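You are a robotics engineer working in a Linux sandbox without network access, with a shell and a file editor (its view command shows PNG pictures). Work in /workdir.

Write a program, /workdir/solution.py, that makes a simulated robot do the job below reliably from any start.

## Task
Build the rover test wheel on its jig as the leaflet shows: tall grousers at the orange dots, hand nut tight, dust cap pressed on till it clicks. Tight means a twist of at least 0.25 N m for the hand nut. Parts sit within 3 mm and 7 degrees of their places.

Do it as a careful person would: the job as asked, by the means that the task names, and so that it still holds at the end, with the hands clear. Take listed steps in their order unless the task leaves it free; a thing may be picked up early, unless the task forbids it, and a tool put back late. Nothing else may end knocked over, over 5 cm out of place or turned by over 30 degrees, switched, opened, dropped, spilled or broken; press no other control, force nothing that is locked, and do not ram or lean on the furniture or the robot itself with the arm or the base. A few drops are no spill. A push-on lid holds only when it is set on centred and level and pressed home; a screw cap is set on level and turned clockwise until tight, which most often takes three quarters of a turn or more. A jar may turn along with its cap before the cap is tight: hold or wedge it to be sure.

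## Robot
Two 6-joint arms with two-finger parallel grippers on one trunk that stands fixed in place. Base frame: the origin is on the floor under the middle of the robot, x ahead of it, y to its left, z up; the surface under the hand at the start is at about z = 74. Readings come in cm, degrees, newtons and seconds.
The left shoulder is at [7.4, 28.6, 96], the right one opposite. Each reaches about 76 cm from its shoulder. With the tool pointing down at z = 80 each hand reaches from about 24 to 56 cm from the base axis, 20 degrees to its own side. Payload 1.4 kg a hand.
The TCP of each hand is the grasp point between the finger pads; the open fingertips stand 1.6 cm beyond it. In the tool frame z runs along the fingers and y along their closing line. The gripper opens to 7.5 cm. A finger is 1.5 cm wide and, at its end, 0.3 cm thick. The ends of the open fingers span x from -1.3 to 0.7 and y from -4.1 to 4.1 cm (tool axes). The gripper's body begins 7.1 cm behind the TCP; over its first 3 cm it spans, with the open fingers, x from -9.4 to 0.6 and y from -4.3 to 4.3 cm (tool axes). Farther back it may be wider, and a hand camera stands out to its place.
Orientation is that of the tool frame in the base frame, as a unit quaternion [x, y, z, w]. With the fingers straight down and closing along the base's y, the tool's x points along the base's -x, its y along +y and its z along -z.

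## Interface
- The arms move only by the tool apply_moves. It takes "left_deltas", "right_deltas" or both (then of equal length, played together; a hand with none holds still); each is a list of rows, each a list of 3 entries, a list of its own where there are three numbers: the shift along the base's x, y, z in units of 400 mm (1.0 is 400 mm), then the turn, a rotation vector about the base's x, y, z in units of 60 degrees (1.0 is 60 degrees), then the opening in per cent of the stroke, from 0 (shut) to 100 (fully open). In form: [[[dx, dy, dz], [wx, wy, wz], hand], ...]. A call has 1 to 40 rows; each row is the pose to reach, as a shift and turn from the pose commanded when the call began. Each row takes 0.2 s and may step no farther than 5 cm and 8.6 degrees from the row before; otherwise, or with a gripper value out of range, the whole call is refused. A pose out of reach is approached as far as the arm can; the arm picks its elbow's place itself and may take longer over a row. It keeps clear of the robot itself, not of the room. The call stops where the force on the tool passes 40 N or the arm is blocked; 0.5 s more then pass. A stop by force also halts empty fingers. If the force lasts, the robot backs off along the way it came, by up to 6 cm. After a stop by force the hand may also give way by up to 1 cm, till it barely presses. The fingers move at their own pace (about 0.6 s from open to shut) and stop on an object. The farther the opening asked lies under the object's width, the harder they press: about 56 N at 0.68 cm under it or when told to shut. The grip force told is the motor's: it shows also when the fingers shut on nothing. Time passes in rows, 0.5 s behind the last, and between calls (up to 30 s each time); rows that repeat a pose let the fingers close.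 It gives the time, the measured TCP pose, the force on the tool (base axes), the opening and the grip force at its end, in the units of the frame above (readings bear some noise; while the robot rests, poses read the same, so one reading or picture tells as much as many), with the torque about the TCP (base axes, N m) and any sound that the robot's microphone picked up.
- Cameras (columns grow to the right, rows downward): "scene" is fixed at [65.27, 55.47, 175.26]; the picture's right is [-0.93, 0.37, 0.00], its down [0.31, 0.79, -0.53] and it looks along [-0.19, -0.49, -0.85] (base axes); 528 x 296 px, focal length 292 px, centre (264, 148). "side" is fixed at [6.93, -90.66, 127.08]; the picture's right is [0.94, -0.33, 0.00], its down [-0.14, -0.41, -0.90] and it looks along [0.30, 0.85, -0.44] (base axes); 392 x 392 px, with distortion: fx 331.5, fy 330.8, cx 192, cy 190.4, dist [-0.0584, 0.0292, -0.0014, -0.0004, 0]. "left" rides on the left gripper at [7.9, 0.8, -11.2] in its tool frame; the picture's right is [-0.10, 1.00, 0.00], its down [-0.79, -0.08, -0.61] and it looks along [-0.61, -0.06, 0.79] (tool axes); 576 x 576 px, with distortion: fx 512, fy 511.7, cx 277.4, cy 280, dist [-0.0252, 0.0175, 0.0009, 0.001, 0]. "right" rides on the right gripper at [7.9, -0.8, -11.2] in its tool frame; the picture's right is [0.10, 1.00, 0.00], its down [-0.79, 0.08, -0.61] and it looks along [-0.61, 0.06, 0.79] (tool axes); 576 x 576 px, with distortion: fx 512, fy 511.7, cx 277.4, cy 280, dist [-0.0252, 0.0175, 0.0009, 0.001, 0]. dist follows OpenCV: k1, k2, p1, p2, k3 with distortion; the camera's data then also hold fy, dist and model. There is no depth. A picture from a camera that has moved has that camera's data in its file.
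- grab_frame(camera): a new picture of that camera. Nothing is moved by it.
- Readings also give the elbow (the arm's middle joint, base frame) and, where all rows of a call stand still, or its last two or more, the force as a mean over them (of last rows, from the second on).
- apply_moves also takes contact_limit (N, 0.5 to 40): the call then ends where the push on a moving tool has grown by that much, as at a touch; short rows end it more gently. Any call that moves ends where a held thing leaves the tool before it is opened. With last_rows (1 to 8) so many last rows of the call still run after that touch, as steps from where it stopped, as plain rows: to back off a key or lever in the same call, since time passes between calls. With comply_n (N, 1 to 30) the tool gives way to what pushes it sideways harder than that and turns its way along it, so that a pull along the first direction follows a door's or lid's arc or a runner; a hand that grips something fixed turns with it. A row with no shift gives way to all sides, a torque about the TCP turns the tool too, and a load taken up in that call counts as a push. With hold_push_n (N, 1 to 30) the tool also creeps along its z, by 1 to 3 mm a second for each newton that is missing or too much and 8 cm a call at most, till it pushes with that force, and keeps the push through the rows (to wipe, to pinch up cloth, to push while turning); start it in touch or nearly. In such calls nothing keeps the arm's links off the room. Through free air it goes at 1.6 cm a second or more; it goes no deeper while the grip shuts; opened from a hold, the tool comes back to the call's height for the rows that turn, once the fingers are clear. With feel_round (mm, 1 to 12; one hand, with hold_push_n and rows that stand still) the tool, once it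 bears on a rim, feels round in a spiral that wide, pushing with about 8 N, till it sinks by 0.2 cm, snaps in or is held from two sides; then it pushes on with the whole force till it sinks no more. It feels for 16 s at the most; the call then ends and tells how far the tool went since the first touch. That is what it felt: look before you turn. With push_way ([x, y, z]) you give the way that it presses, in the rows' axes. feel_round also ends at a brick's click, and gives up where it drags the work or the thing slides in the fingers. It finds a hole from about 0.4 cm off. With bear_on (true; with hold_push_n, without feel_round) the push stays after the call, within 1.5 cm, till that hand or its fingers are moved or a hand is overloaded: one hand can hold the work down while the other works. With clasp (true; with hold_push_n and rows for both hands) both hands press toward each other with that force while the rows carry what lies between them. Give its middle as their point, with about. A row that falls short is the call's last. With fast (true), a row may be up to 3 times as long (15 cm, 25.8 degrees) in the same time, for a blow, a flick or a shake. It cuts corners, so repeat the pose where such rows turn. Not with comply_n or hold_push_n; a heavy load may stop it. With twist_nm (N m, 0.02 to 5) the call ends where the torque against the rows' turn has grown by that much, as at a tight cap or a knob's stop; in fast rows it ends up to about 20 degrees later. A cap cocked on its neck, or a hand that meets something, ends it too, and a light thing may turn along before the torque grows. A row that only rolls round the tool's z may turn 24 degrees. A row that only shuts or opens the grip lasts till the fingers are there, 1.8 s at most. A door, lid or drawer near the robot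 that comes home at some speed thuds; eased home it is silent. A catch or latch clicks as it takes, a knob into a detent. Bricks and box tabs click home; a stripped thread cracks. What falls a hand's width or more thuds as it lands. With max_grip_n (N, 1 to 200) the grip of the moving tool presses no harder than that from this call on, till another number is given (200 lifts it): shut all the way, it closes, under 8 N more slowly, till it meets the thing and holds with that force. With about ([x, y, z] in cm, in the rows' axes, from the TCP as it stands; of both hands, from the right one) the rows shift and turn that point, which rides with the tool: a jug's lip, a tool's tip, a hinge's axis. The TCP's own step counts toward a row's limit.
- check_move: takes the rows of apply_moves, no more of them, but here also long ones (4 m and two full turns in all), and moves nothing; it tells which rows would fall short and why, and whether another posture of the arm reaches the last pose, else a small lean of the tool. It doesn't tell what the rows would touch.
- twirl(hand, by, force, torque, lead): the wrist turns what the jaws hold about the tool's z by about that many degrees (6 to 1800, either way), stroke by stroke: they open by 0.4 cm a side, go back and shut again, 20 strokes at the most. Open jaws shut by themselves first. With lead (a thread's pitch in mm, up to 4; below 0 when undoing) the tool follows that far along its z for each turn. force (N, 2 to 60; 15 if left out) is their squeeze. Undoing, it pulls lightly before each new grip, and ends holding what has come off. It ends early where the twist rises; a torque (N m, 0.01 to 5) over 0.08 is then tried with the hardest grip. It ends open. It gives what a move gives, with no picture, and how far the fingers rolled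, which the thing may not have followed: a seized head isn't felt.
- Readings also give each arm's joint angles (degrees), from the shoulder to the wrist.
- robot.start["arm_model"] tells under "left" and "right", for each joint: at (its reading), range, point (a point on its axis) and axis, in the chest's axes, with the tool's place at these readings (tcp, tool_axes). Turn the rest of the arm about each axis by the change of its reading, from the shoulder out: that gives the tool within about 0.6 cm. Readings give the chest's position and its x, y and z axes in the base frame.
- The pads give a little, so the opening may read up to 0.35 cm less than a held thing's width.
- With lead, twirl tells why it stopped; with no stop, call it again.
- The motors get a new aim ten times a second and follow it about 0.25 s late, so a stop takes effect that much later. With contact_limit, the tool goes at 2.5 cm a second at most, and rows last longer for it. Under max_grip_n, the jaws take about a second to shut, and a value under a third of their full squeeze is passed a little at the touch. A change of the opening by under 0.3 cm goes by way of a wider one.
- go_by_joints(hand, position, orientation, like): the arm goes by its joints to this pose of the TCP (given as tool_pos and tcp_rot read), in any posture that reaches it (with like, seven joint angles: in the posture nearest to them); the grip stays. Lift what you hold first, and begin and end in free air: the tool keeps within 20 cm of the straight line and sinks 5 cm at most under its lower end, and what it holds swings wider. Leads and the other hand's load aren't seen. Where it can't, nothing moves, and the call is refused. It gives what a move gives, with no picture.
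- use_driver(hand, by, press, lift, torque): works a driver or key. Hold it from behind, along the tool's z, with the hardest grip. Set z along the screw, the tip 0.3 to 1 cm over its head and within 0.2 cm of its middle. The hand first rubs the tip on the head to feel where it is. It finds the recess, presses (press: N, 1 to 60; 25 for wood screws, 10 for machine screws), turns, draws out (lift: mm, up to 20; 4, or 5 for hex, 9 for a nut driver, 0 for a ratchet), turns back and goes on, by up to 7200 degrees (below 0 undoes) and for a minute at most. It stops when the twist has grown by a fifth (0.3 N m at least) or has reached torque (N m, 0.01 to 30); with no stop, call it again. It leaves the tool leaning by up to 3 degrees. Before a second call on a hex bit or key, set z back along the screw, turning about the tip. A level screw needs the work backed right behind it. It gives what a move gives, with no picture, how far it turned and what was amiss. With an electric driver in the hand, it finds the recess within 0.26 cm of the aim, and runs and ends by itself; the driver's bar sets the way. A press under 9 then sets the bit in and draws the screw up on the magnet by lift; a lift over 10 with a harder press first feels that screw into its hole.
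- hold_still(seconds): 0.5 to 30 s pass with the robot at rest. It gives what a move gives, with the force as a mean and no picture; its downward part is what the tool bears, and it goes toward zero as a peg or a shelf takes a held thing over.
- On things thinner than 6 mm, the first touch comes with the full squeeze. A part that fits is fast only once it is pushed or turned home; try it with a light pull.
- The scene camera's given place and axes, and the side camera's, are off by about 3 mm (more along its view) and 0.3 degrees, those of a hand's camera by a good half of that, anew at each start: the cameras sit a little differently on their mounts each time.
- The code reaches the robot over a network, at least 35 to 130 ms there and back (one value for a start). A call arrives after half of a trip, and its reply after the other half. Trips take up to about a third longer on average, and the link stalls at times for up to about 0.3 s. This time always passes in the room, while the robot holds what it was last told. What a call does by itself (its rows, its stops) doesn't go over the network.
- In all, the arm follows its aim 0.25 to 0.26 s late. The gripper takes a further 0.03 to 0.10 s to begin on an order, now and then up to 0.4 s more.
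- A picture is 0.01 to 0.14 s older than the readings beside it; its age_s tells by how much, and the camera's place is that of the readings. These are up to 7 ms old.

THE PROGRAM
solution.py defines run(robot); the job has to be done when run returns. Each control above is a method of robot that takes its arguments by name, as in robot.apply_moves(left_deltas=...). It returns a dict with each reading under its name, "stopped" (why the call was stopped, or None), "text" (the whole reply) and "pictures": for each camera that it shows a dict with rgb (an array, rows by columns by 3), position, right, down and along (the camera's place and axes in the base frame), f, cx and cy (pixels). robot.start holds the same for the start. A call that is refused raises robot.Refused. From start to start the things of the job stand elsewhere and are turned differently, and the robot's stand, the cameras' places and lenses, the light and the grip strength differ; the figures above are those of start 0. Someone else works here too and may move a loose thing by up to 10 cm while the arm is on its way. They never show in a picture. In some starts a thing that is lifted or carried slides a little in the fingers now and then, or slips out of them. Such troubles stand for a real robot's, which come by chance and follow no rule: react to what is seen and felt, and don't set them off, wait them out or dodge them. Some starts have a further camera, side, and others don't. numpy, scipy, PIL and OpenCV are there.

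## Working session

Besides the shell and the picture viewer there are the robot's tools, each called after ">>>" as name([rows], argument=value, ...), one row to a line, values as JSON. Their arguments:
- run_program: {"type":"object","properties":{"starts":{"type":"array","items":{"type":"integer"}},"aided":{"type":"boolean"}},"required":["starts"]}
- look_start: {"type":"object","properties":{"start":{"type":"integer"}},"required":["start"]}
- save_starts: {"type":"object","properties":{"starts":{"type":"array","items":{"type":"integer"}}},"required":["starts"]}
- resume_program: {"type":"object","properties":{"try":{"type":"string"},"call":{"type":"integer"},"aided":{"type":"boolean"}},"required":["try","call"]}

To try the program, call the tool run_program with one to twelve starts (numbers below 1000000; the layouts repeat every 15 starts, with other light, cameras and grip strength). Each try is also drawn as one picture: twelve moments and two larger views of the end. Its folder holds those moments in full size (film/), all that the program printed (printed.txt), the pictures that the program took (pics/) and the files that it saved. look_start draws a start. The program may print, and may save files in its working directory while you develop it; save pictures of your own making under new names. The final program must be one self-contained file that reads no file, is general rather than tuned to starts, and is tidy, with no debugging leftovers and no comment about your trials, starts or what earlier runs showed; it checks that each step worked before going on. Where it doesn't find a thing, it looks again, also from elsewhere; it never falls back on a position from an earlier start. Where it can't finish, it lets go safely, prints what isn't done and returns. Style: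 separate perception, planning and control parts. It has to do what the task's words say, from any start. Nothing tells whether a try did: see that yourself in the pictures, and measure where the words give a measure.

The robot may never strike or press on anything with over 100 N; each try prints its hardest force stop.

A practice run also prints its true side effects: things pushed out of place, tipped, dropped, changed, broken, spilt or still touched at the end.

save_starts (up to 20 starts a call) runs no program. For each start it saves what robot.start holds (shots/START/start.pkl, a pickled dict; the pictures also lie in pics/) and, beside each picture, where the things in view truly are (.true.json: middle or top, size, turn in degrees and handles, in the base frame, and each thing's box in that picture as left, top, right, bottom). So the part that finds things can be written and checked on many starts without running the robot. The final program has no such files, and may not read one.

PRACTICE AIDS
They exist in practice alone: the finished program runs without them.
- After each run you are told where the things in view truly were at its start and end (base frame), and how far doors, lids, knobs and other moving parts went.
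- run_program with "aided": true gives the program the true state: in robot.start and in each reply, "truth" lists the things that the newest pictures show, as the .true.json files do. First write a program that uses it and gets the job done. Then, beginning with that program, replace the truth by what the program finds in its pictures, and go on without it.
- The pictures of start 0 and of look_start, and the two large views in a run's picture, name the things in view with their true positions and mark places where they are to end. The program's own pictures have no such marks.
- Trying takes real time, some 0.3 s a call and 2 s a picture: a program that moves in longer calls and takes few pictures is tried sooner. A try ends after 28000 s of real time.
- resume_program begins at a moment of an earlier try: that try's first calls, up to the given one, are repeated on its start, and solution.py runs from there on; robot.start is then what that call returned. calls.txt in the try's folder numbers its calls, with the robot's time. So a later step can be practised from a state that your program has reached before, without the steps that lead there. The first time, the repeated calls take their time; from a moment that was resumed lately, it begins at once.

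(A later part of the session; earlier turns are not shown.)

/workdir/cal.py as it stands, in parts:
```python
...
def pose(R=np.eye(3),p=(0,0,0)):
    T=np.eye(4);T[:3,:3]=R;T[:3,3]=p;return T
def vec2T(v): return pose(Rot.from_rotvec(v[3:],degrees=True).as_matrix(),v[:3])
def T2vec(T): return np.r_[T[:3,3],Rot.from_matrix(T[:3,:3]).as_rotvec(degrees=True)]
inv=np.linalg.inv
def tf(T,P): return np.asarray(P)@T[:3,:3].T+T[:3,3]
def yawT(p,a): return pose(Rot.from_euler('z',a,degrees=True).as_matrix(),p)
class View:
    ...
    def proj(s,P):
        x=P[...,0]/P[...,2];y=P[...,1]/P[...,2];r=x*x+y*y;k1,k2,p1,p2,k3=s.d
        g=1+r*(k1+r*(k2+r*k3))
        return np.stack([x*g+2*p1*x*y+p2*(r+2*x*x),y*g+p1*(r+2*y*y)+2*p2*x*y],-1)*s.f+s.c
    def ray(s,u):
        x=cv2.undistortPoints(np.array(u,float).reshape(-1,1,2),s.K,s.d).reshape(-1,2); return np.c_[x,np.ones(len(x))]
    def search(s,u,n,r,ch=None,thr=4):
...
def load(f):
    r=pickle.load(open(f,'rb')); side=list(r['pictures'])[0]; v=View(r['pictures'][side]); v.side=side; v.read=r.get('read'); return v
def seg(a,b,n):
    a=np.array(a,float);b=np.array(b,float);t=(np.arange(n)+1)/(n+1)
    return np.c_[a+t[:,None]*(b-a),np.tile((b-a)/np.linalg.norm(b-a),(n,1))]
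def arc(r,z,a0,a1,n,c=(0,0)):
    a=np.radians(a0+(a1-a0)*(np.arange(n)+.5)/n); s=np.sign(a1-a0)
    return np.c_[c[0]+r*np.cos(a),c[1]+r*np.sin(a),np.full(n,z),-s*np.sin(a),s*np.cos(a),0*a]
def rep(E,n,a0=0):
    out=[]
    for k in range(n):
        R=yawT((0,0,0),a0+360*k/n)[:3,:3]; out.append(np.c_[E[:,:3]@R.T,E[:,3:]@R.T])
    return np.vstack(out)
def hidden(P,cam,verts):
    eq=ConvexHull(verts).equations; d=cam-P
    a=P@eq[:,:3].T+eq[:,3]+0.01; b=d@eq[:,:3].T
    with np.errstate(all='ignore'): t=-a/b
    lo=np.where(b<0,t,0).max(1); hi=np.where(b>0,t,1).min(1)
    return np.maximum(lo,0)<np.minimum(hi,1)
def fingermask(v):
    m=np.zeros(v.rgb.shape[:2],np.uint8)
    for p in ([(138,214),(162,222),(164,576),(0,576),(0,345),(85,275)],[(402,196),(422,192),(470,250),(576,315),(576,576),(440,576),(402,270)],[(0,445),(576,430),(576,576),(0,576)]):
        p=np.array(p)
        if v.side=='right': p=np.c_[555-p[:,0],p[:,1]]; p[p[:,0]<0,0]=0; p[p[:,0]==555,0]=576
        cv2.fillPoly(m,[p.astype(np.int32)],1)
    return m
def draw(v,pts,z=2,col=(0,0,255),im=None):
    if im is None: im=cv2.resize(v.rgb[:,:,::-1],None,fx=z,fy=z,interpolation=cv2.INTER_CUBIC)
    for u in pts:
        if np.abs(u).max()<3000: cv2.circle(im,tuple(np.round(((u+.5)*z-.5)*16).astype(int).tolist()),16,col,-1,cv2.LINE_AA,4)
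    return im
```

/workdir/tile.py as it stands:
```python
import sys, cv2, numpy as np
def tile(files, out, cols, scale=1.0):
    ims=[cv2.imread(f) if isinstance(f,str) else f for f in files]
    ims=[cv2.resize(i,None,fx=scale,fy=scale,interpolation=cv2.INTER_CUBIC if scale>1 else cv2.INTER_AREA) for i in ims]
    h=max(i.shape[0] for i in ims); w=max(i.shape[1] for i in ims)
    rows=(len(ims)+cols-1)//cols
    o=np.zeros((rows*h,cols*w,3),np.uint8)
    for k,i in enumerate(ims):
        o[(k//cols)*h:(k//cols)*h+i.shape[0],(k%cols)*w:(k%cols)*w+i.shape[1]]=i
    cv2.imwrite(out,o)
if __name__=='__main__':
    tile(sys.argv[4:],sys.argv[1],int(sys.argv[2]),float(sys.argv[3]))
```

```bash
cd /workdir; cat > m_drum.py <<'E'
from cal import *
from tile import tile
V=[load(f'runs/004_start0/v{k:02d}.pkl') for k in range(7)]
names='Ro r1 r2 w1 w2 ws Rh ap rd dr Rf zf ri'.split()
g0=np.array([8.6,7.85,8.3,.75,.25,.8,2.2,1.25,6.7,.5,9,.4,7.55])
def model(g):
    Ro,r1,r2,w1,w2,ws,Rh,ap,rd,dr,Rf,zf,ri=g; z=6
    slot=np.vstack([seg((r1,w1,z),(r1,-w1,z),5),seg((r1,-w1,z),(r2,-w1,z),2),seg((r2,-w1,z),(r2,-w2,z),2),seg((r2,-w2,z),(Ro,-w2,z),1),
       seg((Ro,w2,z),(r2,w2,z),1),seg((r2,w2,z),(r2,w1,z),2),seg((r2,w1,z),(r1,w1,z),2),arc(Ro,z,4,32,6)])
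    sp=np.vstack([seg((2.5,-ws,z),(7,-ws,z),8),seg((7,ws,z),(2.5,ws,z),8),arc(Rh,z,25,47,3),seg((ap,.8,z),(ap,-.8,z),5),seg((-ri,1,z),(-ri,-1,z),5)])
    return np.vstack([rep(slot,10),rep(sp,5)]),rep(arc(dr,z,0,360,12,(rd,0)),5),arc(Rf,zf,0,360,100)
W=yawT((46.6,38.4,75),-111+18)
Ts=[]
for v in V:
    im=v.rgb.astype(float)
    m=((im[...,0]>130)&(im[...,0]-im[...,2]>80)&(im[...,1]<0.85*im[...,0])).astype(np.uint8)
    n,l,stt,c=cv2.connectedComponentsWithStats(m); c=c[(stt[:,4]>60)&(stt[:,4]<900)]
    T=inv(v.T)@W; D=np.array([[6.7*np.cos(a),6.7*np.sin(a),6] for a in np.radians(np.arange(5)*72)])
    u=v.proj(tf(T,D)); d=np.linalg.norm(u[:,None]-c,axis=2); ok=d.min(1)<35; cc=c[d.argmin(1)][ok]
    f=lambda x: np.r_[(v.proj(tf(T@vec2T(x),D[ok]))-cc).ravel(),x*.3]
    x=least_squares(f,np.zeros(6)).x; print(ok.sum(),x); Ts.append(T@vec2T(x))
g=g0.copy()
for it,r in enumerate([6,5,4,3,2,2,2]):
    obs=[]
    for v,T in zip(V,Ts):
        E=model(g); fm=fingermask(v); o=[]
        for j,(e,ch) in enumerate(zip(E,[(.33,.33,.33),(.7,0,-.7),None])):
            u=v.proj(tf(T,e[:,:3])); t=v.proj(tf(T,e[:,:3]+.01*e[:,3:]))-u; t/=np.linalg.norm(t,axis=1)[:,None]
            n=np.c_[-t[:,1],t[:,0]]
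            off,ok=v.search(u,n,r,ch,8); ui=np.clip(u,0,575).astype(int); ok&=fm[ui[:,1],ui[:,0]]==0
            if j==2: ok&=~hidden(e[:,:3],inv(T)[:3,3],np.vstack([arc(8.7,.5,0,360,30)[:,:3],arc(8.7,6,0,360,30)[:,:3]]))
            o.append((u+off[:,None]*n,n,ok))
        obs.append([np.concatenate(a) for a in zip(*o)])
    def f(x):
        P=np.vstack(model(x[:len(g)]))[:,:3]; out=[(x[:len(g)]-g0)*2,[(x[10]-9)*1000]]
        for k,(v,T) in enumerate(zip(V,Ts)):
            u,n,ok=obs[k]; out.append(((v.proj(tf(T@vec2T(x[len(g)+6*k:][:6]),P[ok]))-u[ok])*n[ok]).sum(1))
        return np.concatenate(out)
    s=least_squares(f,np.r_[g,np.zeros(6*len(V))],loss='cauchy',f_scale=max(.5,r/4)); g=s.x[:len(g)]
    Ts=[T@vec2T(s.x[len(g)+6*k:][:6]) for k,T in enumerate(Ts)]
    print(np.median(np.abs(s.fun)),len(s.fun),dict(zip(names,g.round(3).tolist())))
for v,T in zip(V,Ts):
    Tt=pose(Rot.from_quat(v.read['left_tcp_rot']).as_matrix(),v.read['left_tool_pos'])
    true=W@inv(T)@inv(v.T)@Tt
    print(np.array(v.read['left_joint angles']),true[:3,3]-Tt[:3,3],Rot.from_matrix(true[:3,:3]@Tt[:3,:3].T).as_rotvec(degrees=True))
tile([draw(V[k],V[k].proj(tf(Ts[k],np.vstack(model(g))[:,:3])))[:800] for k in (1,5)],'v/a.png',1,1)
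E
python3 m_drum.py
```

```text
5 [ 0.286  0.214  0.431  1.159 -1.333 -0.1  ]
3 [ 0.037 -0.025  0.236  0.854  0.082  0.193]
4 [-0.004  0.155  0.271  1.429 -0.835  0.081]
4 [ 0.08   0.184  0.212  1.221 -1.382 -0.35 ]
3 [ 0.022 -0.233  0.26   1.005 -1.476  0.441]
4 [ 0.06   0.038  0.727  1.46  -0.5   -0.898]
4 [ 0.55   0.216  0.104  1.19  -1.528 -0.391]
0.23149558812989607 1722 {'Ro': 8.727, 'r1': 8.139, 'r2': 8.693, 'w1': 0.543, 'w2': 0.135, 'ws': 0.692, 'Rh': 2.474, 'ap': 1.429, 'rd': 6.799, 'dr': 0.51, 'Rf': 9.0, 'zf': 0.341, 'ri': 7.904}
0.2261950888920275 1877 {'Ro': 8.73, 'r1': 8.352, 'r2': 8.707, 'w1': 0.445, 'w2': 0.359, 'ws': 0.691, 'Rh': 2.482, 'ap': 1.43, 'rd': 6.802, 'dr': 0.509, 'Rf': 9.0, 'zf': 0.348, 'ri': 7.908}
0.20968939688756014 1916 {'Ro': 8.729, 'r1': 8.387, 'r2': 8.704, 'w1': 0.57, 'w2': 0.381, 'ws': 0.691, 'Rh': 2.481, 'ap': 1.431, 'rd': 6.801, 'dr': 0.509, 'Rf': 9.0, 'zf': 0.341, 'ri': 7.907}
0.20239969160920376 1909 {'Ro': 8.73, 'r1': 8.387, 'r2': 8.702, 'w1': 0.664, 'w2': 0.388, 'ws': 0.691, 'Rh': 2.481, 'ap': 1.431, 'rd': 6.802, 'dr': 0.509, 'Rf': 9.0, 'zf': 0.339, 'ri': 7.908}
0.18920950443232243 1913 {'Ro': 8.729, 'r1': 8.386, 'r2': 8.7, 'w1': 0.763, 'w2': 0.387, 'ws': 0.69, 'Rh': 2.48, 'ap': 1.43, 'rd': 6.802, 'dr': 0.509, 'Rf': 9.0, 'zf': 0.341, 'ri': 7.907}
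0.18525086800620183 1923 {'Ro': 8.728, 'r1': 8.387, 'r2': 8.697, 'w1': 0.851, 'w2': 0.392, 'ws': 0.69, 'Rh': 2.48, 'ap': 1.43, 'rd': 6.801, 'dr': 0.509, 'Rf': 9.0, 'zf': 0.341, 'ri': 7.907}
0.1835908246637699 1923 {'Ro': 8.729, 'r1': 8.387, 'r2': 8.696, 'w1': 0.925, 'w2': 0.386, 'ws': 0.69, 'Rh': 2.48, 'ap': 1.43, 'rd': 6.802, 'dr': 0.509, 'Rf': 9.0, 'zf': 0.34, 'ri': 7.907}
[-10.4  33.5   0.   62.2  84.   90.4 -10.4] [ 0.142 -0.292  0.069] [1.501 1.369 0.099]
[-9.3 51.8  0.  53.  80.2 90.5 -9.2] [ 0.188 -0.195  0.083] [1.511 1.221 0.162]
[-13.2  45.2   0.   64.9  70.6  90.   26.3] [ 0.102 -0.291 -0.046] [1.105 1.569 0.044]
[ -6.7  40.3   0.   73.   67.3  89.9 -46.3] [ 0.015 -0.2    0.073] [1.616 1.275 0.371]
[-9.7 50.4  0.  64.9 81.2 92.6 -9.4] [ 0.251 -0.247  0.118] [ 1.477  0.888 -0.424]
[-16.4  -1.2   0.  133.5  24.1  83.5 -14.8] [-0.105 -0.275 -0.21 ] [0.612 1.474 0.996]
[-5.5 40.9  0.  75.5 63.3 90.4 54.5] [ 0.042  0.029 -0.082] [1.668 1.176 0.463]
```

View /workdir/v/a.png

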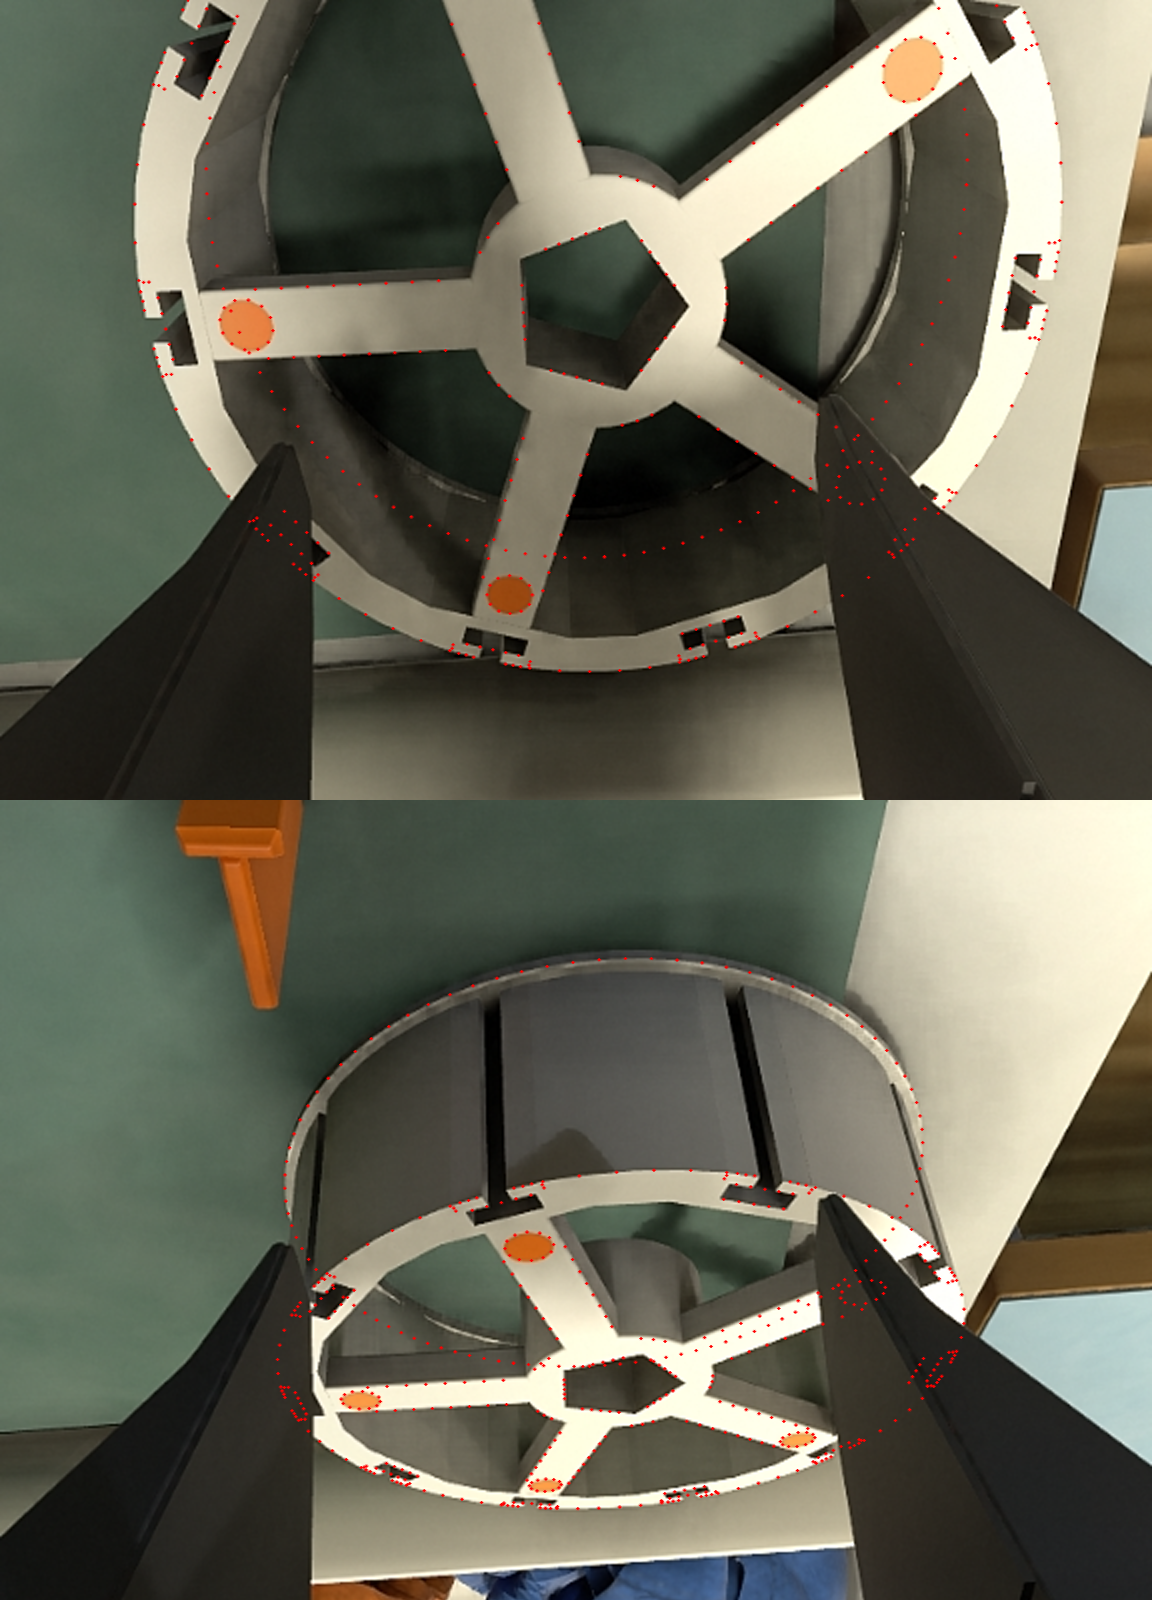

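```bash
cd /workdir; python3 - <<'E'
s=open('m_drum.py').read()
s=s.replace("""    slot=np.vstack([seg((r1,w1,z),(r1,-w1,z),5),seg((r1,-w1,z),(r2,-w1,z),2),seg((r2,-w1,z),(r2,-w2,z),2),seg((r2,-w2,z),(Ro,-w2,z),1),
       seg((Ro,w2,z),(r2,w2,z),1),seg((r2,w2,z),(r2,w1,z),2),seg((r2,w1,z),(r1,w1,z),2),arc(Ro,z,4,32,6)])""",
"""    c=[(Ro,-w2,z),(r2,-w2,z),(r2,-w1,z),(r1,-w1,z),(r1,w1,z),(r2,w1,z),(r2,w2,z),(Ro,w2,z)]
    slot=np.vstack([seg(a,b,n) for a,b,n in zip(c,c[1:],(1,2,2,5,2,2,1))]+[arc(Ro,z,4,32,6)])""")
s=s.replace("seg((-ri,1,z),(-ri,-1,z),5)","seg((-ri,-1,z),(-ri,1,z),5)").replace("[8.6,7.85,8.3,.75,.25,.8,2.2,1.25,6.7,.5,9,.4,7.55]","[8.72,7.95,8.4,.75,.25,.7,2.48,1.43,6.8,.5,9,.4,7.65]")
s=s[:s.index('tile([draw')]+'''
out=[]
for k in (0,1):
    v,T=V[k],Ts[k]; xs=np.arange(-9.5,9.5,.025); X,Y=np.meshgrid(xs,-xs[230:530]); u=v.proj(tf(T,np.stack([X,Y,0*X+6],-1))).astype(np.float32)
    out.append(cv2.remap(v.rgb[:,:,::-1].copy(),u[...,0],u[...,1],cv2.INTER_CUBIC))
    u=v.proj(tf(T@yawT((0,0,0),216),np.stack([X,Y,0*X+6],-1))).astype(np.float32)
    out.append(cv2.remap(v.rgb[:,:,::-1].copy(),u[...,0],u[...,1],cv2.INTER_CUBIC))
tile(out,'v/a.png',2,1)
pickle.dump(Ts,open('drumT.pkl','wb'))
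'''
open('m_drum.py','w').write(s)
E
python3 m_drum.py | tail -9
```

```text
0.16690741104028148 2183 {'Ro': 8.731, 'r1': 7.909, 'r2': 8.389, 'w1': 0.741, 'w2': 0.25, 'ws': 0.69, 'Rh': 2.481, 'ap': 1.431, 'rd': 6.803, 'dr': 0.51, 'Rf': 9.0, 'zf': 0.339, 'ri': 7.592}
0.1675470656910934 2182 {'Ro': 8.732, 'r1': 7.909, 'r2': 8.39, 'w1': 0.741, 'w2': 0.25, 'ws': 0.69, 'Rh': 2.482, 'ap': 1.431, 'rd': 6.804, 'dr': 0.51, 'Rf': 9.0, 'zf': 0.335, 'ri': 7.593}
[-10.4  33.5   0.   62.2  84.   90.4 -10.4] [ 0.104 -0.289  0.069] [1.49  1.264 0.103]
[-9.3 51.8  0.  53.  80.2 90.5 -9.2] [ 0.174 -0.195  0.09 ] [1.515 1.159 0.167]
[-13.2  45.2   0.   64.9  70.6  90.   26.3] [ 0.089 -0.304 -0.041] [1.171 1.511 0.035]
[ -6.7  40.3   0.   73.   67.3  89.9 -46.3] [ 0.002 -0.189  0.078] [1.578 1.228 0.355]
[-9.7 50.4  0.  64.9 81.2 92.6 -9.4] [ 0.243 -0.25   0.117] [ 1.536  0.858 -0.447]
[-16.4  -1.2   0.  133.5  24.1  83.5 -14.8] [-0.114 -0.255 -0.209] [0.608 1.458 0.908]
[-5.5 40.9  0.  75.5 63.3 90.4 54.5] [ 0.035  0.023 -0.079] [1.682 1.155 0.425]
```

View /workdir/v/a.png

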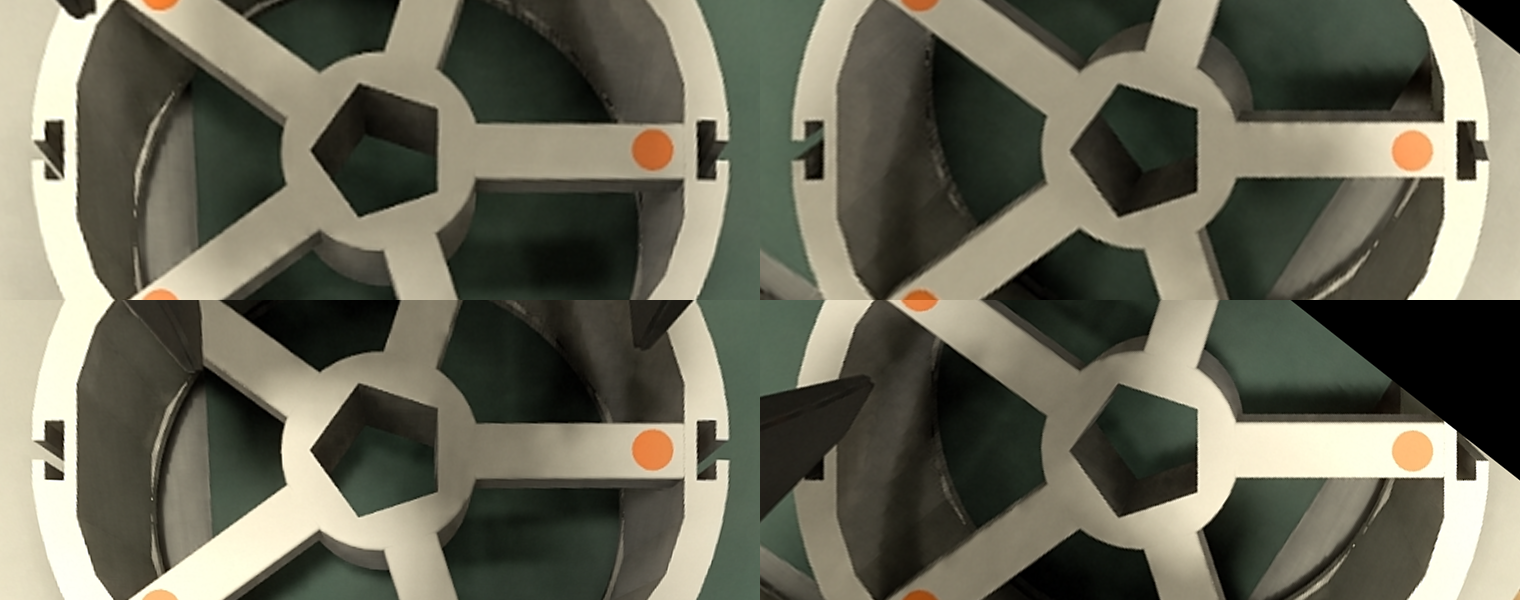

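```bash
cd /workdir; cat > m_jig.py <<'E'
from cal import *
from tile import tile
V=[load(f'runs/004_start0/v{k:02d}.pkl') for k in (10,11,12,13,14,9)]
def bp(v,u,z):
    d=v.ray(u)@v.T[:3,:3].T; return v.T[:3,3]+d*((z-v.T[2,3])/d[:,2:])
def tri(vs,us):
    A=0;b=0
    for v,u in zip(vs,us):
        d=(v.ray([u])@v.T[:3,:3].T)[0]; d/=np.linalg.norm(d); M=np.eye(3)-np.outer(d,d); A=A+M; b=b+M@v.T[:3,3]
    return np.linalg.solve(A,b)
print(bp(V[0],[(141,85),(347,85),(191,186),(301,186),(245,5)],76))
print(bp(V[2],[(122,42),(334,29),(297,143)],76))
print('stud top',tri(V[2:5],[(208,203),(204,261),(206,241)]))
print('collar',tri(V[2:5],[(228,86),(224,83),(227,36)]))
print('stud foot',tri(V[2:5],[(218,150),(213,184),(215,153)]))
print('screw',tri(V[2:5],[(297,143),(338,96),(363,22)]),tri(V[2:5],[(297,143),(338,96),(262,97)]))
E
python3 m_jig.py
```

```text
[[40.134 -7.199 76.   ]
 [47.183  2.65  76.   ]
 [47.219 -9.627 76.   ]
 [51.633 -3.501 76.   ]
 [40.218  0.428 76.   ]]
[[47.823 -7.491 76.   ]
 [40.388  1.764 76.   ]
 [47.232  4.364 76.   ]]
stud top [45.671 -1.673 88.677]
collar [45.503 -1.833 78.595]
stud foot [45.607 -1.724 84.846]
screw [43.126  2.16  79.62 ] [47.003  4.056 76.565]
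```

```bash
cd /workdir; cat > m_jig.py <<'E'
from cal import *
from tile import tile
V=[load(f'runs/004_start0/v{k:02d}.pkl') for k in (10,11,12,13,14)]
names='Rd zd rs zs sr Rc zc ap zp ap2 zp2 Rs zt Rt a0'.split()
g0=np.array([8.0,1.0,6.1,1.1,.5,2.2,3.0,1.38,9.2,1.2,9.6,.4,13.4,.32,0])
def penta(ap,z,n): return rep(seg((ap,-ap*.7265,z),(ap,ap*.7265,z),n),5)
def pverts(ap,z): return rep(np.array([[ap,ap*.7265,z,0,0,1.]]),5)
def model(g,cam):
    Rd,zd,rs,zs,sr,Rc,zc,ap,zp,ap2,zp2,Rs,zt,Rt,a0=g
    a=np.arctan2(cam[1],cam[0]); b=np.arccos(Rs/np.hypot(*cam[:2]))
    stud=np.vstack([seg((Rs*np.cos(a+s*b),Rs*np.sin(a+s*b),zp2+.8),(Rs*np.cos(a+s*b),Rs*np.sin(a+s*b),zt-.2),8) for s in (1,-1)])
    return [arc(Rd,zd,0,360,90),rep(arc(sr,zs,0,360,10,(rs,0)),5,a0),arc(Rc,zc,0,360,40),rep(seg((ap,ap*.7265,zc),(ap,ap*.7265,zp),8),5),penta(ap,zp,5),penta(ap2,zp2,5),stud,arc(Rt,zt,0,360,12),penta(ap,zc,4)]
CH=[None,(.33,.33,.33),(.33,.33,.33),None,None,None,None,None,None]
W=yawT((45.4,-2,75),0)
man=[[(141,85),(347,85),(191,186),(301,186),(245,5)],[(212,7),(369,23),(166,128),(373,144)],[(122,42),(334,29),(297,143),(184,148)],[(118,85),(338,96)],[(129,47),(363,22),(262,97)]]
tops=[(250,252),(294,298),(208,203),(204,261),(206,241)]; coll=[(246,135),(280,134),(228,86),(224,83),(227,36)]
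Ts=[]
for v,c,tp,co in zip(V,man,tops,coll):
    c=np.array(c,float);T=inv(v.T)@W; D=np.array([[6.1*np.cos(a),6.1*np.sin(a),1.1] for a in np.radians(np.arange(5)*72)])
    u=v.proj(tf(T,D)); i=np.linalg.norm(u[:,None]-c,axis=2).argmin(0); D=np.vstack([D[i],[0,0,13.4],[0,0,3]]); c=np.vstack([c,tp,co])
    f=lambda x: np.r_[(v.proj(tf(T@vec2T(x),D))-c).ravel(),x*.3]
    s=least_squares(f,np.zeros(6)); print(s.x,s.fun[:-6].round(0)); Ts.append(T@vec2T(s.x))
g=g0.copy()
for it,r in enumerate([7,6,5,4,3,2,2,2]):
    obs=[];cams=[inv(T)[:3,3] for T in Ts]
    for v,T,cam in zip(V,Ts,cams):
        E=model(g,cam); fm=fingermask(v); o=[]
        occ=[np.vstack([pverts(g[7]-.01,g[6]-1),pverts(g[7]-.01,g[8]),pverts(g[9]-.01,g[10]-.01)])[:,:3],np.vstack([arc(g[5]-.02,z,0,360,30) for z in (0,g[6]-.02)])[:,:3],np.vstack([arc(g[11]-.02,z,0,360,30) for z in (5,g[12]-.1)])[:,:3]]
        for j,(e,ch) in enumerate(zip(E,CH)):
            u=v.proj(tf(T,e[:,:3])); t=v.proj(tf(T,e[:,:3]+.01*e[:,3:]))-u; t/=np.linalg.norm(t,axis=1)[:,None]
            n=np.c_[-t[:,1],t[:,0]]
            off,ok=v.search(u,n,r,ch,4); ui=np.clip(u,0,575).astype(int); ok&=fm[ui[:,1],ui[:,0]]==0
            for oc in occ: ok&=~hidden(e[:,:3],cam,oc)
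            o.append((u+off[:,None]*n,n,ok))
        obs.append([np.concatenate(a) for a in zip(*o)])
    def f(x):
        out=[(x[:len(g)]-g0)*.5,[(x[0]-8)*1000,(x[1]-1)*1000]]
        for k,(v,T) in enumerate(zip(V,Ts)):
            P=np.vstack(model(x[:len(g)],cams[k]))[:,:3]
            u,n,ok=obs[k]; out.append(((v.proj(tf(T@vec2T(x[len(g)+6*k:][:6]),P[ok]))-u[ok])*n[ok]).sum(1))
        return np.concatenate(out)
    s=least_squares(f,np.r_[g,np.zeros(6*len(V))],loss='cauchy',f_scale=max(.5,r/4)); g=s.x[:len(g)]
    Ts=[T@vec2T(s.x[len(g)+6*k:][:6]) for k,T in enumerate(Ts)]
    print(np.median(np.abs(s.fun)),len(s.fun),dict(zip(names,g.round(3).tolist()))) if it>5 else 0
for v,T in zip(V,Ts):
    Tt=pose(Rot.from_quat(v.read[v.side+'_tcp_rot']).as_matrix(),v.read[v.side+'_tool_pos'])
    true=W@inv(T)@inv(v.T)@Tt
    print(np.array(v.read[v.side+'_joint angles']),true[:3,3]-Tt[:3,3],Rot.from_matrix(true[:3,:3]@Tt[:3,:3].T).as_rotvec(degrees=True))
tile([draw(V[k],V[k].proj(tf(Ts[k],np.vstack(model(g,cams[k]))[obs[k][2],:3])))[:640,100:900] for k in (0,1,3,4)],'v/a.png',2,1)
E
python3 m_jig.py
```

```text
[-0.546 -1.107  1.015 -2.969  0.155 -0.97 ] [ 1.  0. -0.  1.  0.  1. -0.  0. -0. -0.  0.  1.  0. -3.]
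[-0.077 -0.816  1.199 -4.077 -0.502 -0.911] [ 1. -1. -1.  1.  1.  1. -0.  1.  0.  1. -1. -3.]
[-0.069  0.219  0.591 -0.312  0.513  2.671] [-0.  0. -0.  1. -0.  0.  1.  0.  0.  0.  0. -1.]
[-0.037  0.06   0.595 -1.152  0.121  2.635] [-0.  0. -0.  0. -0.  0.  0. -1.]
[ 0.327  0.338  0.207 -0.115 -0.162  2.622] [ 2.  2. -1.  0. -3. -0. -1.  1.  2. -4.]
0.134147556882118 1022 {'Rd': 8.0, 'zd': 1.0, 'rs': 6.202, 'zs': 1.243, 'sr': 0.493, 'Rc': 2.501, 'zc': 3.805, 'ap': 1.391, 'zp': 9.375, 'ap2': 1.227, 'zp2': 9.762, 'Rs': 0.495, 'zt': 13.605, 'Rt': 0.398, 'a0': 0.114}
0.1331972977078164 1022 {'Rd': 8.0, 'zd': 1.0, 'rs': 6.202, 'zs': 1.244, 'sr': 0.493, 'Rc': 2.501, 'zc': 3.806, 'ap': 1.39, 'zp': 9.377, 'ap2': 1.226, 'zp2': 9.764, 'Rs': 0.495, 'zt': 13.607, 'Rt': 0.397, 'a0': 0.112}
[38.7 49.7  0.  39.  83.4 91.5  9.1] [ 0.168  0.135 -0.344] [ 2.857 -0.581  1.178]
[ 36.1  33.1   0.   75.6  53.3  82.2 -22.5] [-0.116  0.058 -0.464] [ 2.857 -0.114  1.185]
[38.7 50.6  0.  36.7 84.7 91.1  8.9] [-0.326 -0.211 -0.071] [ 0.356 -0.76  -2.831]
[ 42.5  38.7   0.   66.3  60.4 103.1  40.5] [-0.345 -0.082 -0.026] [ 0.898 -0.802 -2.589]
[ 33.5  22.7   0.   95.   35.4  77.3 -23.4] [-0.459 -0.316  0.06 ] [ 0.523  0.09  -2.293]
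```

View /workdir/v/a.png

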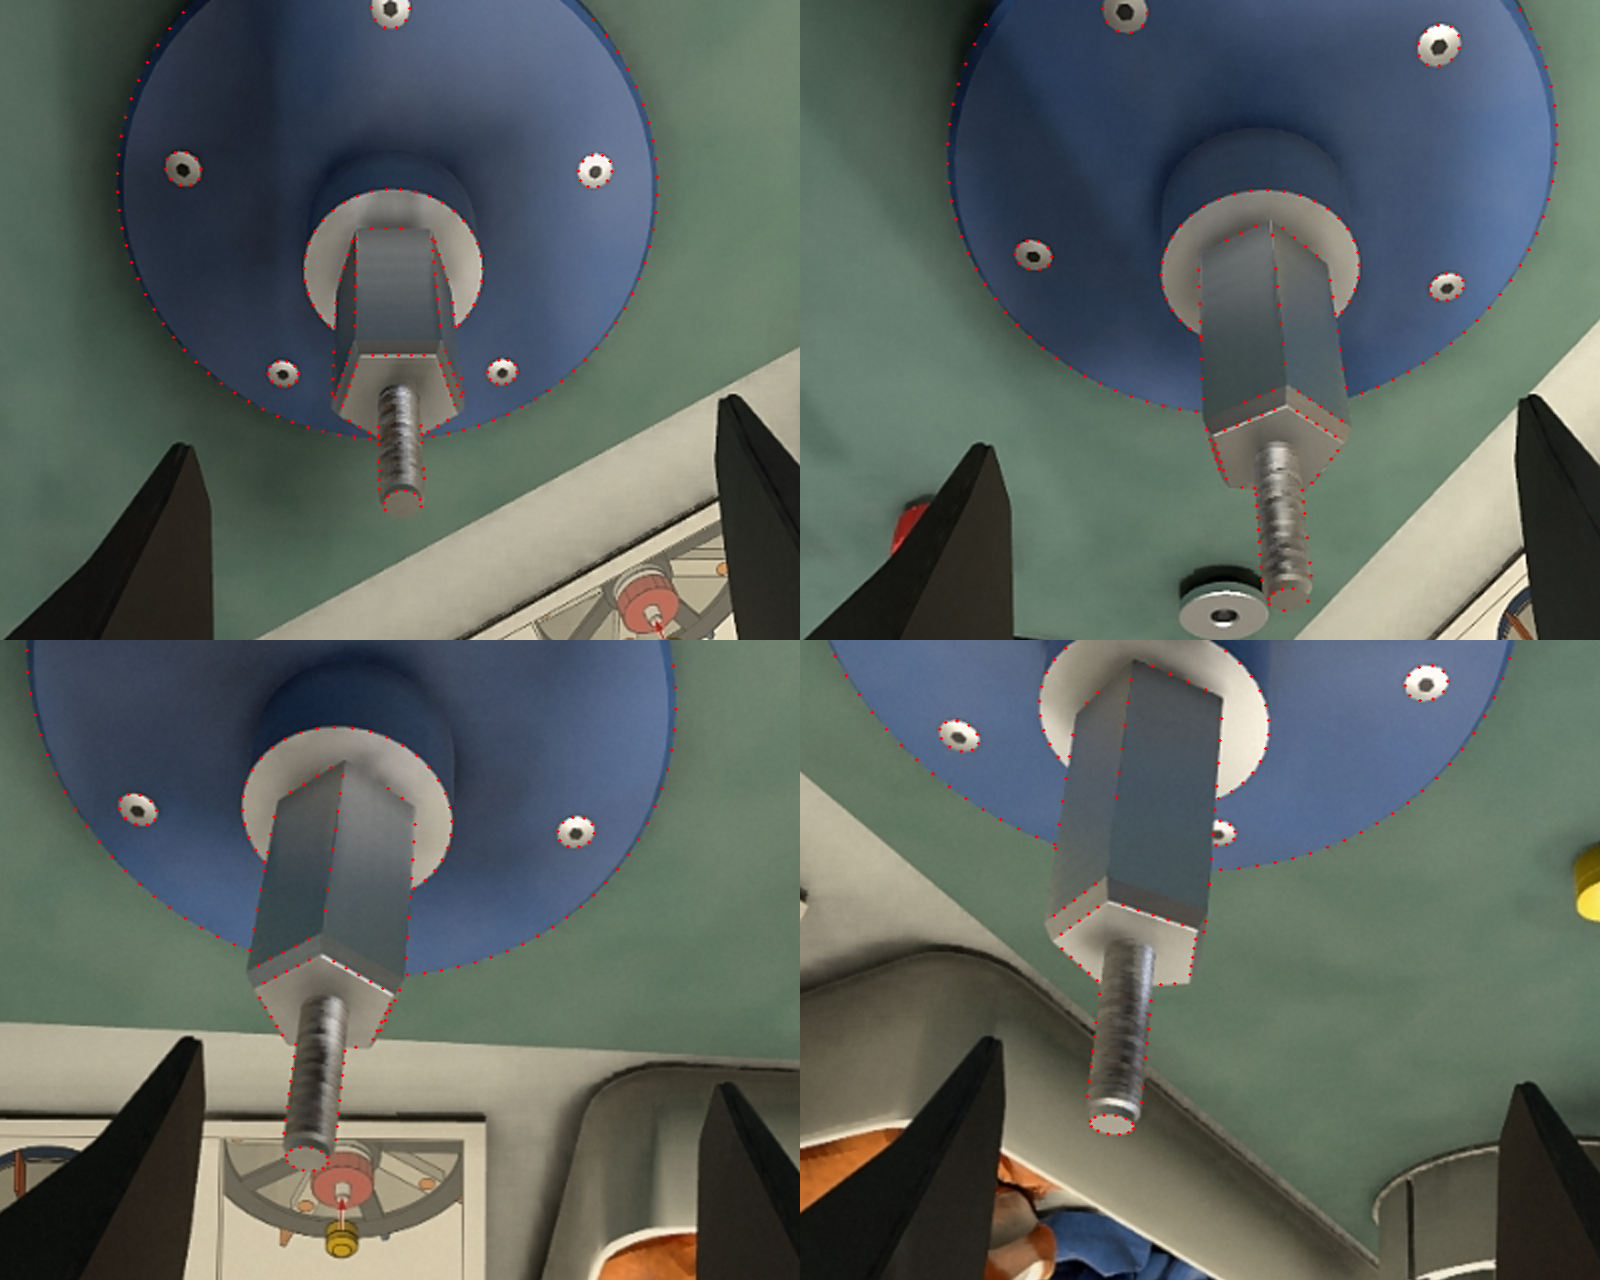

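```bash
cd /workdir; cat >> cal.py <<'E'
def fitgeom(V,Ts,model,g0,fixed=(),radii=(8,6,5,4,3,2,2,2),prior=.3,mask=fingermask,thr=4,gp=.5):
    names=list(g0); g0=np.array([g0[n] for n in names],float); g=g0.copy(); w=np.array([1000 if n in fixed else gp for n in names]); T0=list(Ts)
    D=lambda x: dict(zip(names,x))
    for r in radii:
        obs=[]; cams=[inv(T)[:3,3] for T in Ts]
        for k,(v,T,cam) in enumerate(zip(V,Ts,cams)):
            E,occ=model(D(g),cam,k); fm=mask(v); o=[]
            for e,ch in E:
                u=v.proj(tf(T,e[:,:3])); t=v.proj(tf(T,e[:,:3]+.01*e[:,3:]))-u; t/=np.linalg.norm(t,axis=1)[:,None]
                n=np.c_[-t[:,1],t[:,0]]
                off,ok=v.search(u,n,r,ch,thr); ui=np.clip(u,0,575).astype(int); ok&=fm[ui[:,1],ui[:,0]]==0
                for oc in occ: ok&=~hidden(e[:,:3],cam,oc[:,:3])
                o.append((u+off[:,None]*n,n,ok))
            obs.append([np.concatenate(a) for a in zip(*o)])
        def f(x):
            out=[(x[:len(g)]-g0)*w]
            for k,(v,T) in enumerate(zip(V,Ts)):
                P=np.vstack([e for e,_ in model(D(x[:len(g)]),cams[k],k)[0]])[:,:3]; Tk=T@vec2T(x[len(g)+6*k:][:6])
                u,n,ok=obs[k]; out.append(((v.proj(tf(Tk,P[ok]))-u[ok])*n[ok]).sum(1)); out.append(T2vec(inv(T0[k])@Tk)*prior)
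            return np.concatenate(out)
        s=least_squares(f,np.r_[g,np.zeros(6*len(V))],loss='cauchy',f_scale=max(.5,r/4),max_nfev=15); g=s.x[:len(g)]
        Ts=[T@vec2T(s.x[len(g)+6*k:][:6]) for k,T in enumerate(Ts)]
    print(round(np.median(np.abs(s.fun)),3),len(s.fun),D(g.round(3).tolist()))
    pts=[v.proj(tf(T,np.vstack([e for e,_ in model(D(g),cams[k],k)[0]])[obs[k][2],:3])) for k,(v,T) in enumerate(zip(V,Ts))]
    for k in range(len(V)): print('  ',T2vec(inv(T0[k])@Ts[k]))
    return D(g),Ts,pts
def crop(v,pts,size=450):
    c=(pts.min(0)+pts.max(0))/2; h=(pts.max(0)-pts.min(0)).max()/2+8; z=size/(2*h)
    M=np.array([[z,0,size/2-z*c[0]],[0,z,size/2-z*c[1]]]); im=cv2.warpAffine(v.rgb[:,:,::-1].copy(),M,(size,size),flags=cv2.INTER_CUBIC)
    for u in pts: cv2.circle(im,tuple(np.round((M@np.r_[u,1])*16).astype(int).tolist()),18,(255,0,255),-1,cv2.LINE_AA,4)
    return im
def shift_to(v,T,P,u):
    p=tf(T,[P])[0]; d=v.ray([u])[0]; d*=np.linalg.norm(p)/np.linalg.norm(d); T=T.copy(); T[:3,3]+=d-p; return T
def cyl(r,z0,z1,n=24): return np.vstack([arc(r,z,0,360,n) for z in (z0,z1)])
E
cat > m_rest.py <<'E'
from cal import *
from tile import tile
A=[load(f'runs/004_start0/v{k:02d}.pkl') for k in range(22)]
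out=[]
def penta(ap,z,n): return rep(seg((ap,-ap*.7265,z),(ap,ap*.7265,z),n),5)
def cover(g,cam,k):
    sp=np.vstack([seg((2.7,-g['ws'],g['zs']),(7,-g['ws'],g['zs']),8),seg((7,g['ws'],g['zs']),(2.7,g['ws'],g['zs']),8),arc(g['Ri'],g['zr'],10,62,10)])
    return [(arc(g['Ro'],g['zr'],0,360,90),None),(rep(sp,5,36),None),(arc(g['Rh'],g['zh'],0,360,30),None),(penta(g['ap'],g['zh'],5),None)],[cyl(g['Rh']-.03,0,g['zh']-.03)]
V=A[18:21]; Ts=[shift_to(v,inv(v.T)@yawT((47,-36.3,75),0),(0,0,1.6),u) for v,u in zip(V,[(262,153),(260,158),(263,152)])]
g,Ts,pts=fitgeom(V,Ts,cover,dict(Ro=9,zr=.4,Ri=7.4,ws=.6,zs=.4,Rh=2.3,zh=1.6,ap=1.43),fixed=('Ro','zh'),thr=2)
out+=[crop(v,p) for v,p in zip(V[1:],pts[1:])]
def ring(g,cam,k): return [(arc(g['R'],g['h'],0,360,60),None),(arc(g['r'],g['h'],0,360,30),None)],[]
for k,W,u,g in [(15,(29.5,-.6,75),(260,142),dict(R=2.5,r=1.8,h=1.6)),(16,(41.3,-20.1,75),(251,147),dict(R=2,r=.52,h=1.9)),(17,(53,-20.3,76),(247,152),dict(R=1.9,r=.55,h=.6))]:
    v=A[k]; g,Ts,pts=fitgeom([v],[shift_to(v,inv(v.T)@yawT(W,0),(0,0,g['h']),u)],ring,g,fixed=('R','h')); out.append(crop(v,pts[0]))
def box(x0,x1,w,z0,z1,c,cz):
    return np.array([(x,y*(w-d),z) for z,d in ((z0,c),(z0+cz,0),(z1-cz,0),(z1,c)) for x in (x0+d,x1-d) for y in (-1,1)])
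HULL={}
def grouser(g,cam,k):
    pcs=[box(0,g['th'],g['wh'],0,5.55,g['c'],g['cz']),box(g['th']/2,g['L'],g['wb'],g['b0'],g['b1'],g['c'],g['cz'])]
    key=(k,tuple(cam))
    if key not in HULL:
        d=np.array([1,0,2.8])-cam; d/=np.linalg.norm(d); e1=np.cross([0,0,1],d); e1/=np.linalg.norm(e1); e2=np.cross(d,e1)
        pr=lambda P: np.c_[(P-cam)@e1,(P-cam)@e2]/((P-cam)@d)[:,None]
        H=[ConvexHull(pr(p)) for p in pcs]; L=[]
        for i,h in enumerate(H):
            vs=h.vertices[::-1]
            for a,b in zip(vs,np.roll(vs,-1)):
                n=int(np.linalg.norm(h.points[a]-h.points[b])*512/3)
                for t in (np.arange(n)+.5)/max(n,1):
                    q=pr((pcs[i][a]*(1-t)+pcs[i][b]*t)[None])[0]
                    if (H[1-i].equations@np.r_[q,1]).max()>1.5/512: L.append((i,a,b,t))
        HULL[key]=L
    E=np.array([np.r_[pcs[i][a]*(1-t)+pcs[i][b]*t,pcs[i][b]-pcs[i][a]] for i,a,b,t in HULL[key]])
    return [(E,CH)],[]
CH=(.8,-.4,-.4)
V=[A[k] for k in (7,8,9,14)]
Ts=[shift_to(v,inv(v.T)@yawT((35.7,17.1,75),169)@pose(p=(-1.5,0,0)),(.2,0,5.55),u) for v,u in zip(V,[(278,181),(297,197),(412,177),(485,223)])]
g,Ts,pts=fitgeom(V,Ts,grouser,dict(th=.4,wh=.7,L=3.0,wb=.2,b0=.1,b1=5.4,c=.1,cz=.12),fixed=('L',),prior=.6)
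out+=[crop(v,p) for v,p in zip(V,pts)]
tile(out,'v/a.png',3,1)
E
python3 m_rest.py
```

```text
0.224 719 {'Ro': 9.0, 'zr': 0.385, 'Ri': 7.502, 'ws': 0.578, 'zs': 0.365, 'Rh': 2.37, 'zh': 1.6, 'ap': 1.435}
   [ 0.271  0.037 -0.114  0.014  1.598  2.283]
   [ 0.376  0.003 -0.18  -0.679  1.083  2.471]
   [ 0.188 -0.002 -0.226 -0.288  1.44   2.707]
0.076 99 {'R': 2.5, 'r': 1.822, 'h': 1.6}
   [ 0.133  0.114 -0.391  0.2    1.094 -0.001]
0.09 99 {'R': 2.0, 'r': 0.541, 'h': 1.9}
   [ 0.166  0.026 -0.598  0.723  1.804 -0.004]
0.174 99 {'R': 1.9, 'r': 0.566, 'h': 0.6}
   [ 0.315 -0.007 -0.339 -0.578  0.669 -0.   ]
0.087 360 {'th': 0.346, 'wh': 0.698, 'L': 3.0, 'wb': 0.195, 'b0': -0.039, 'b1': 5.598, 'c': 0.09, 'cz': 0.162}
   [-0.017  0.207 -0.026  1.935 -0.055  0.038]
   [-0.23   0.342 -0.345  2.469  0.103 -0.646]
   [-0.051  0.145  0.058  2.704 -0.205 -0.599]
   [ 0.438 -0.291 -0.076 -0.248  0.192  1.462]
```

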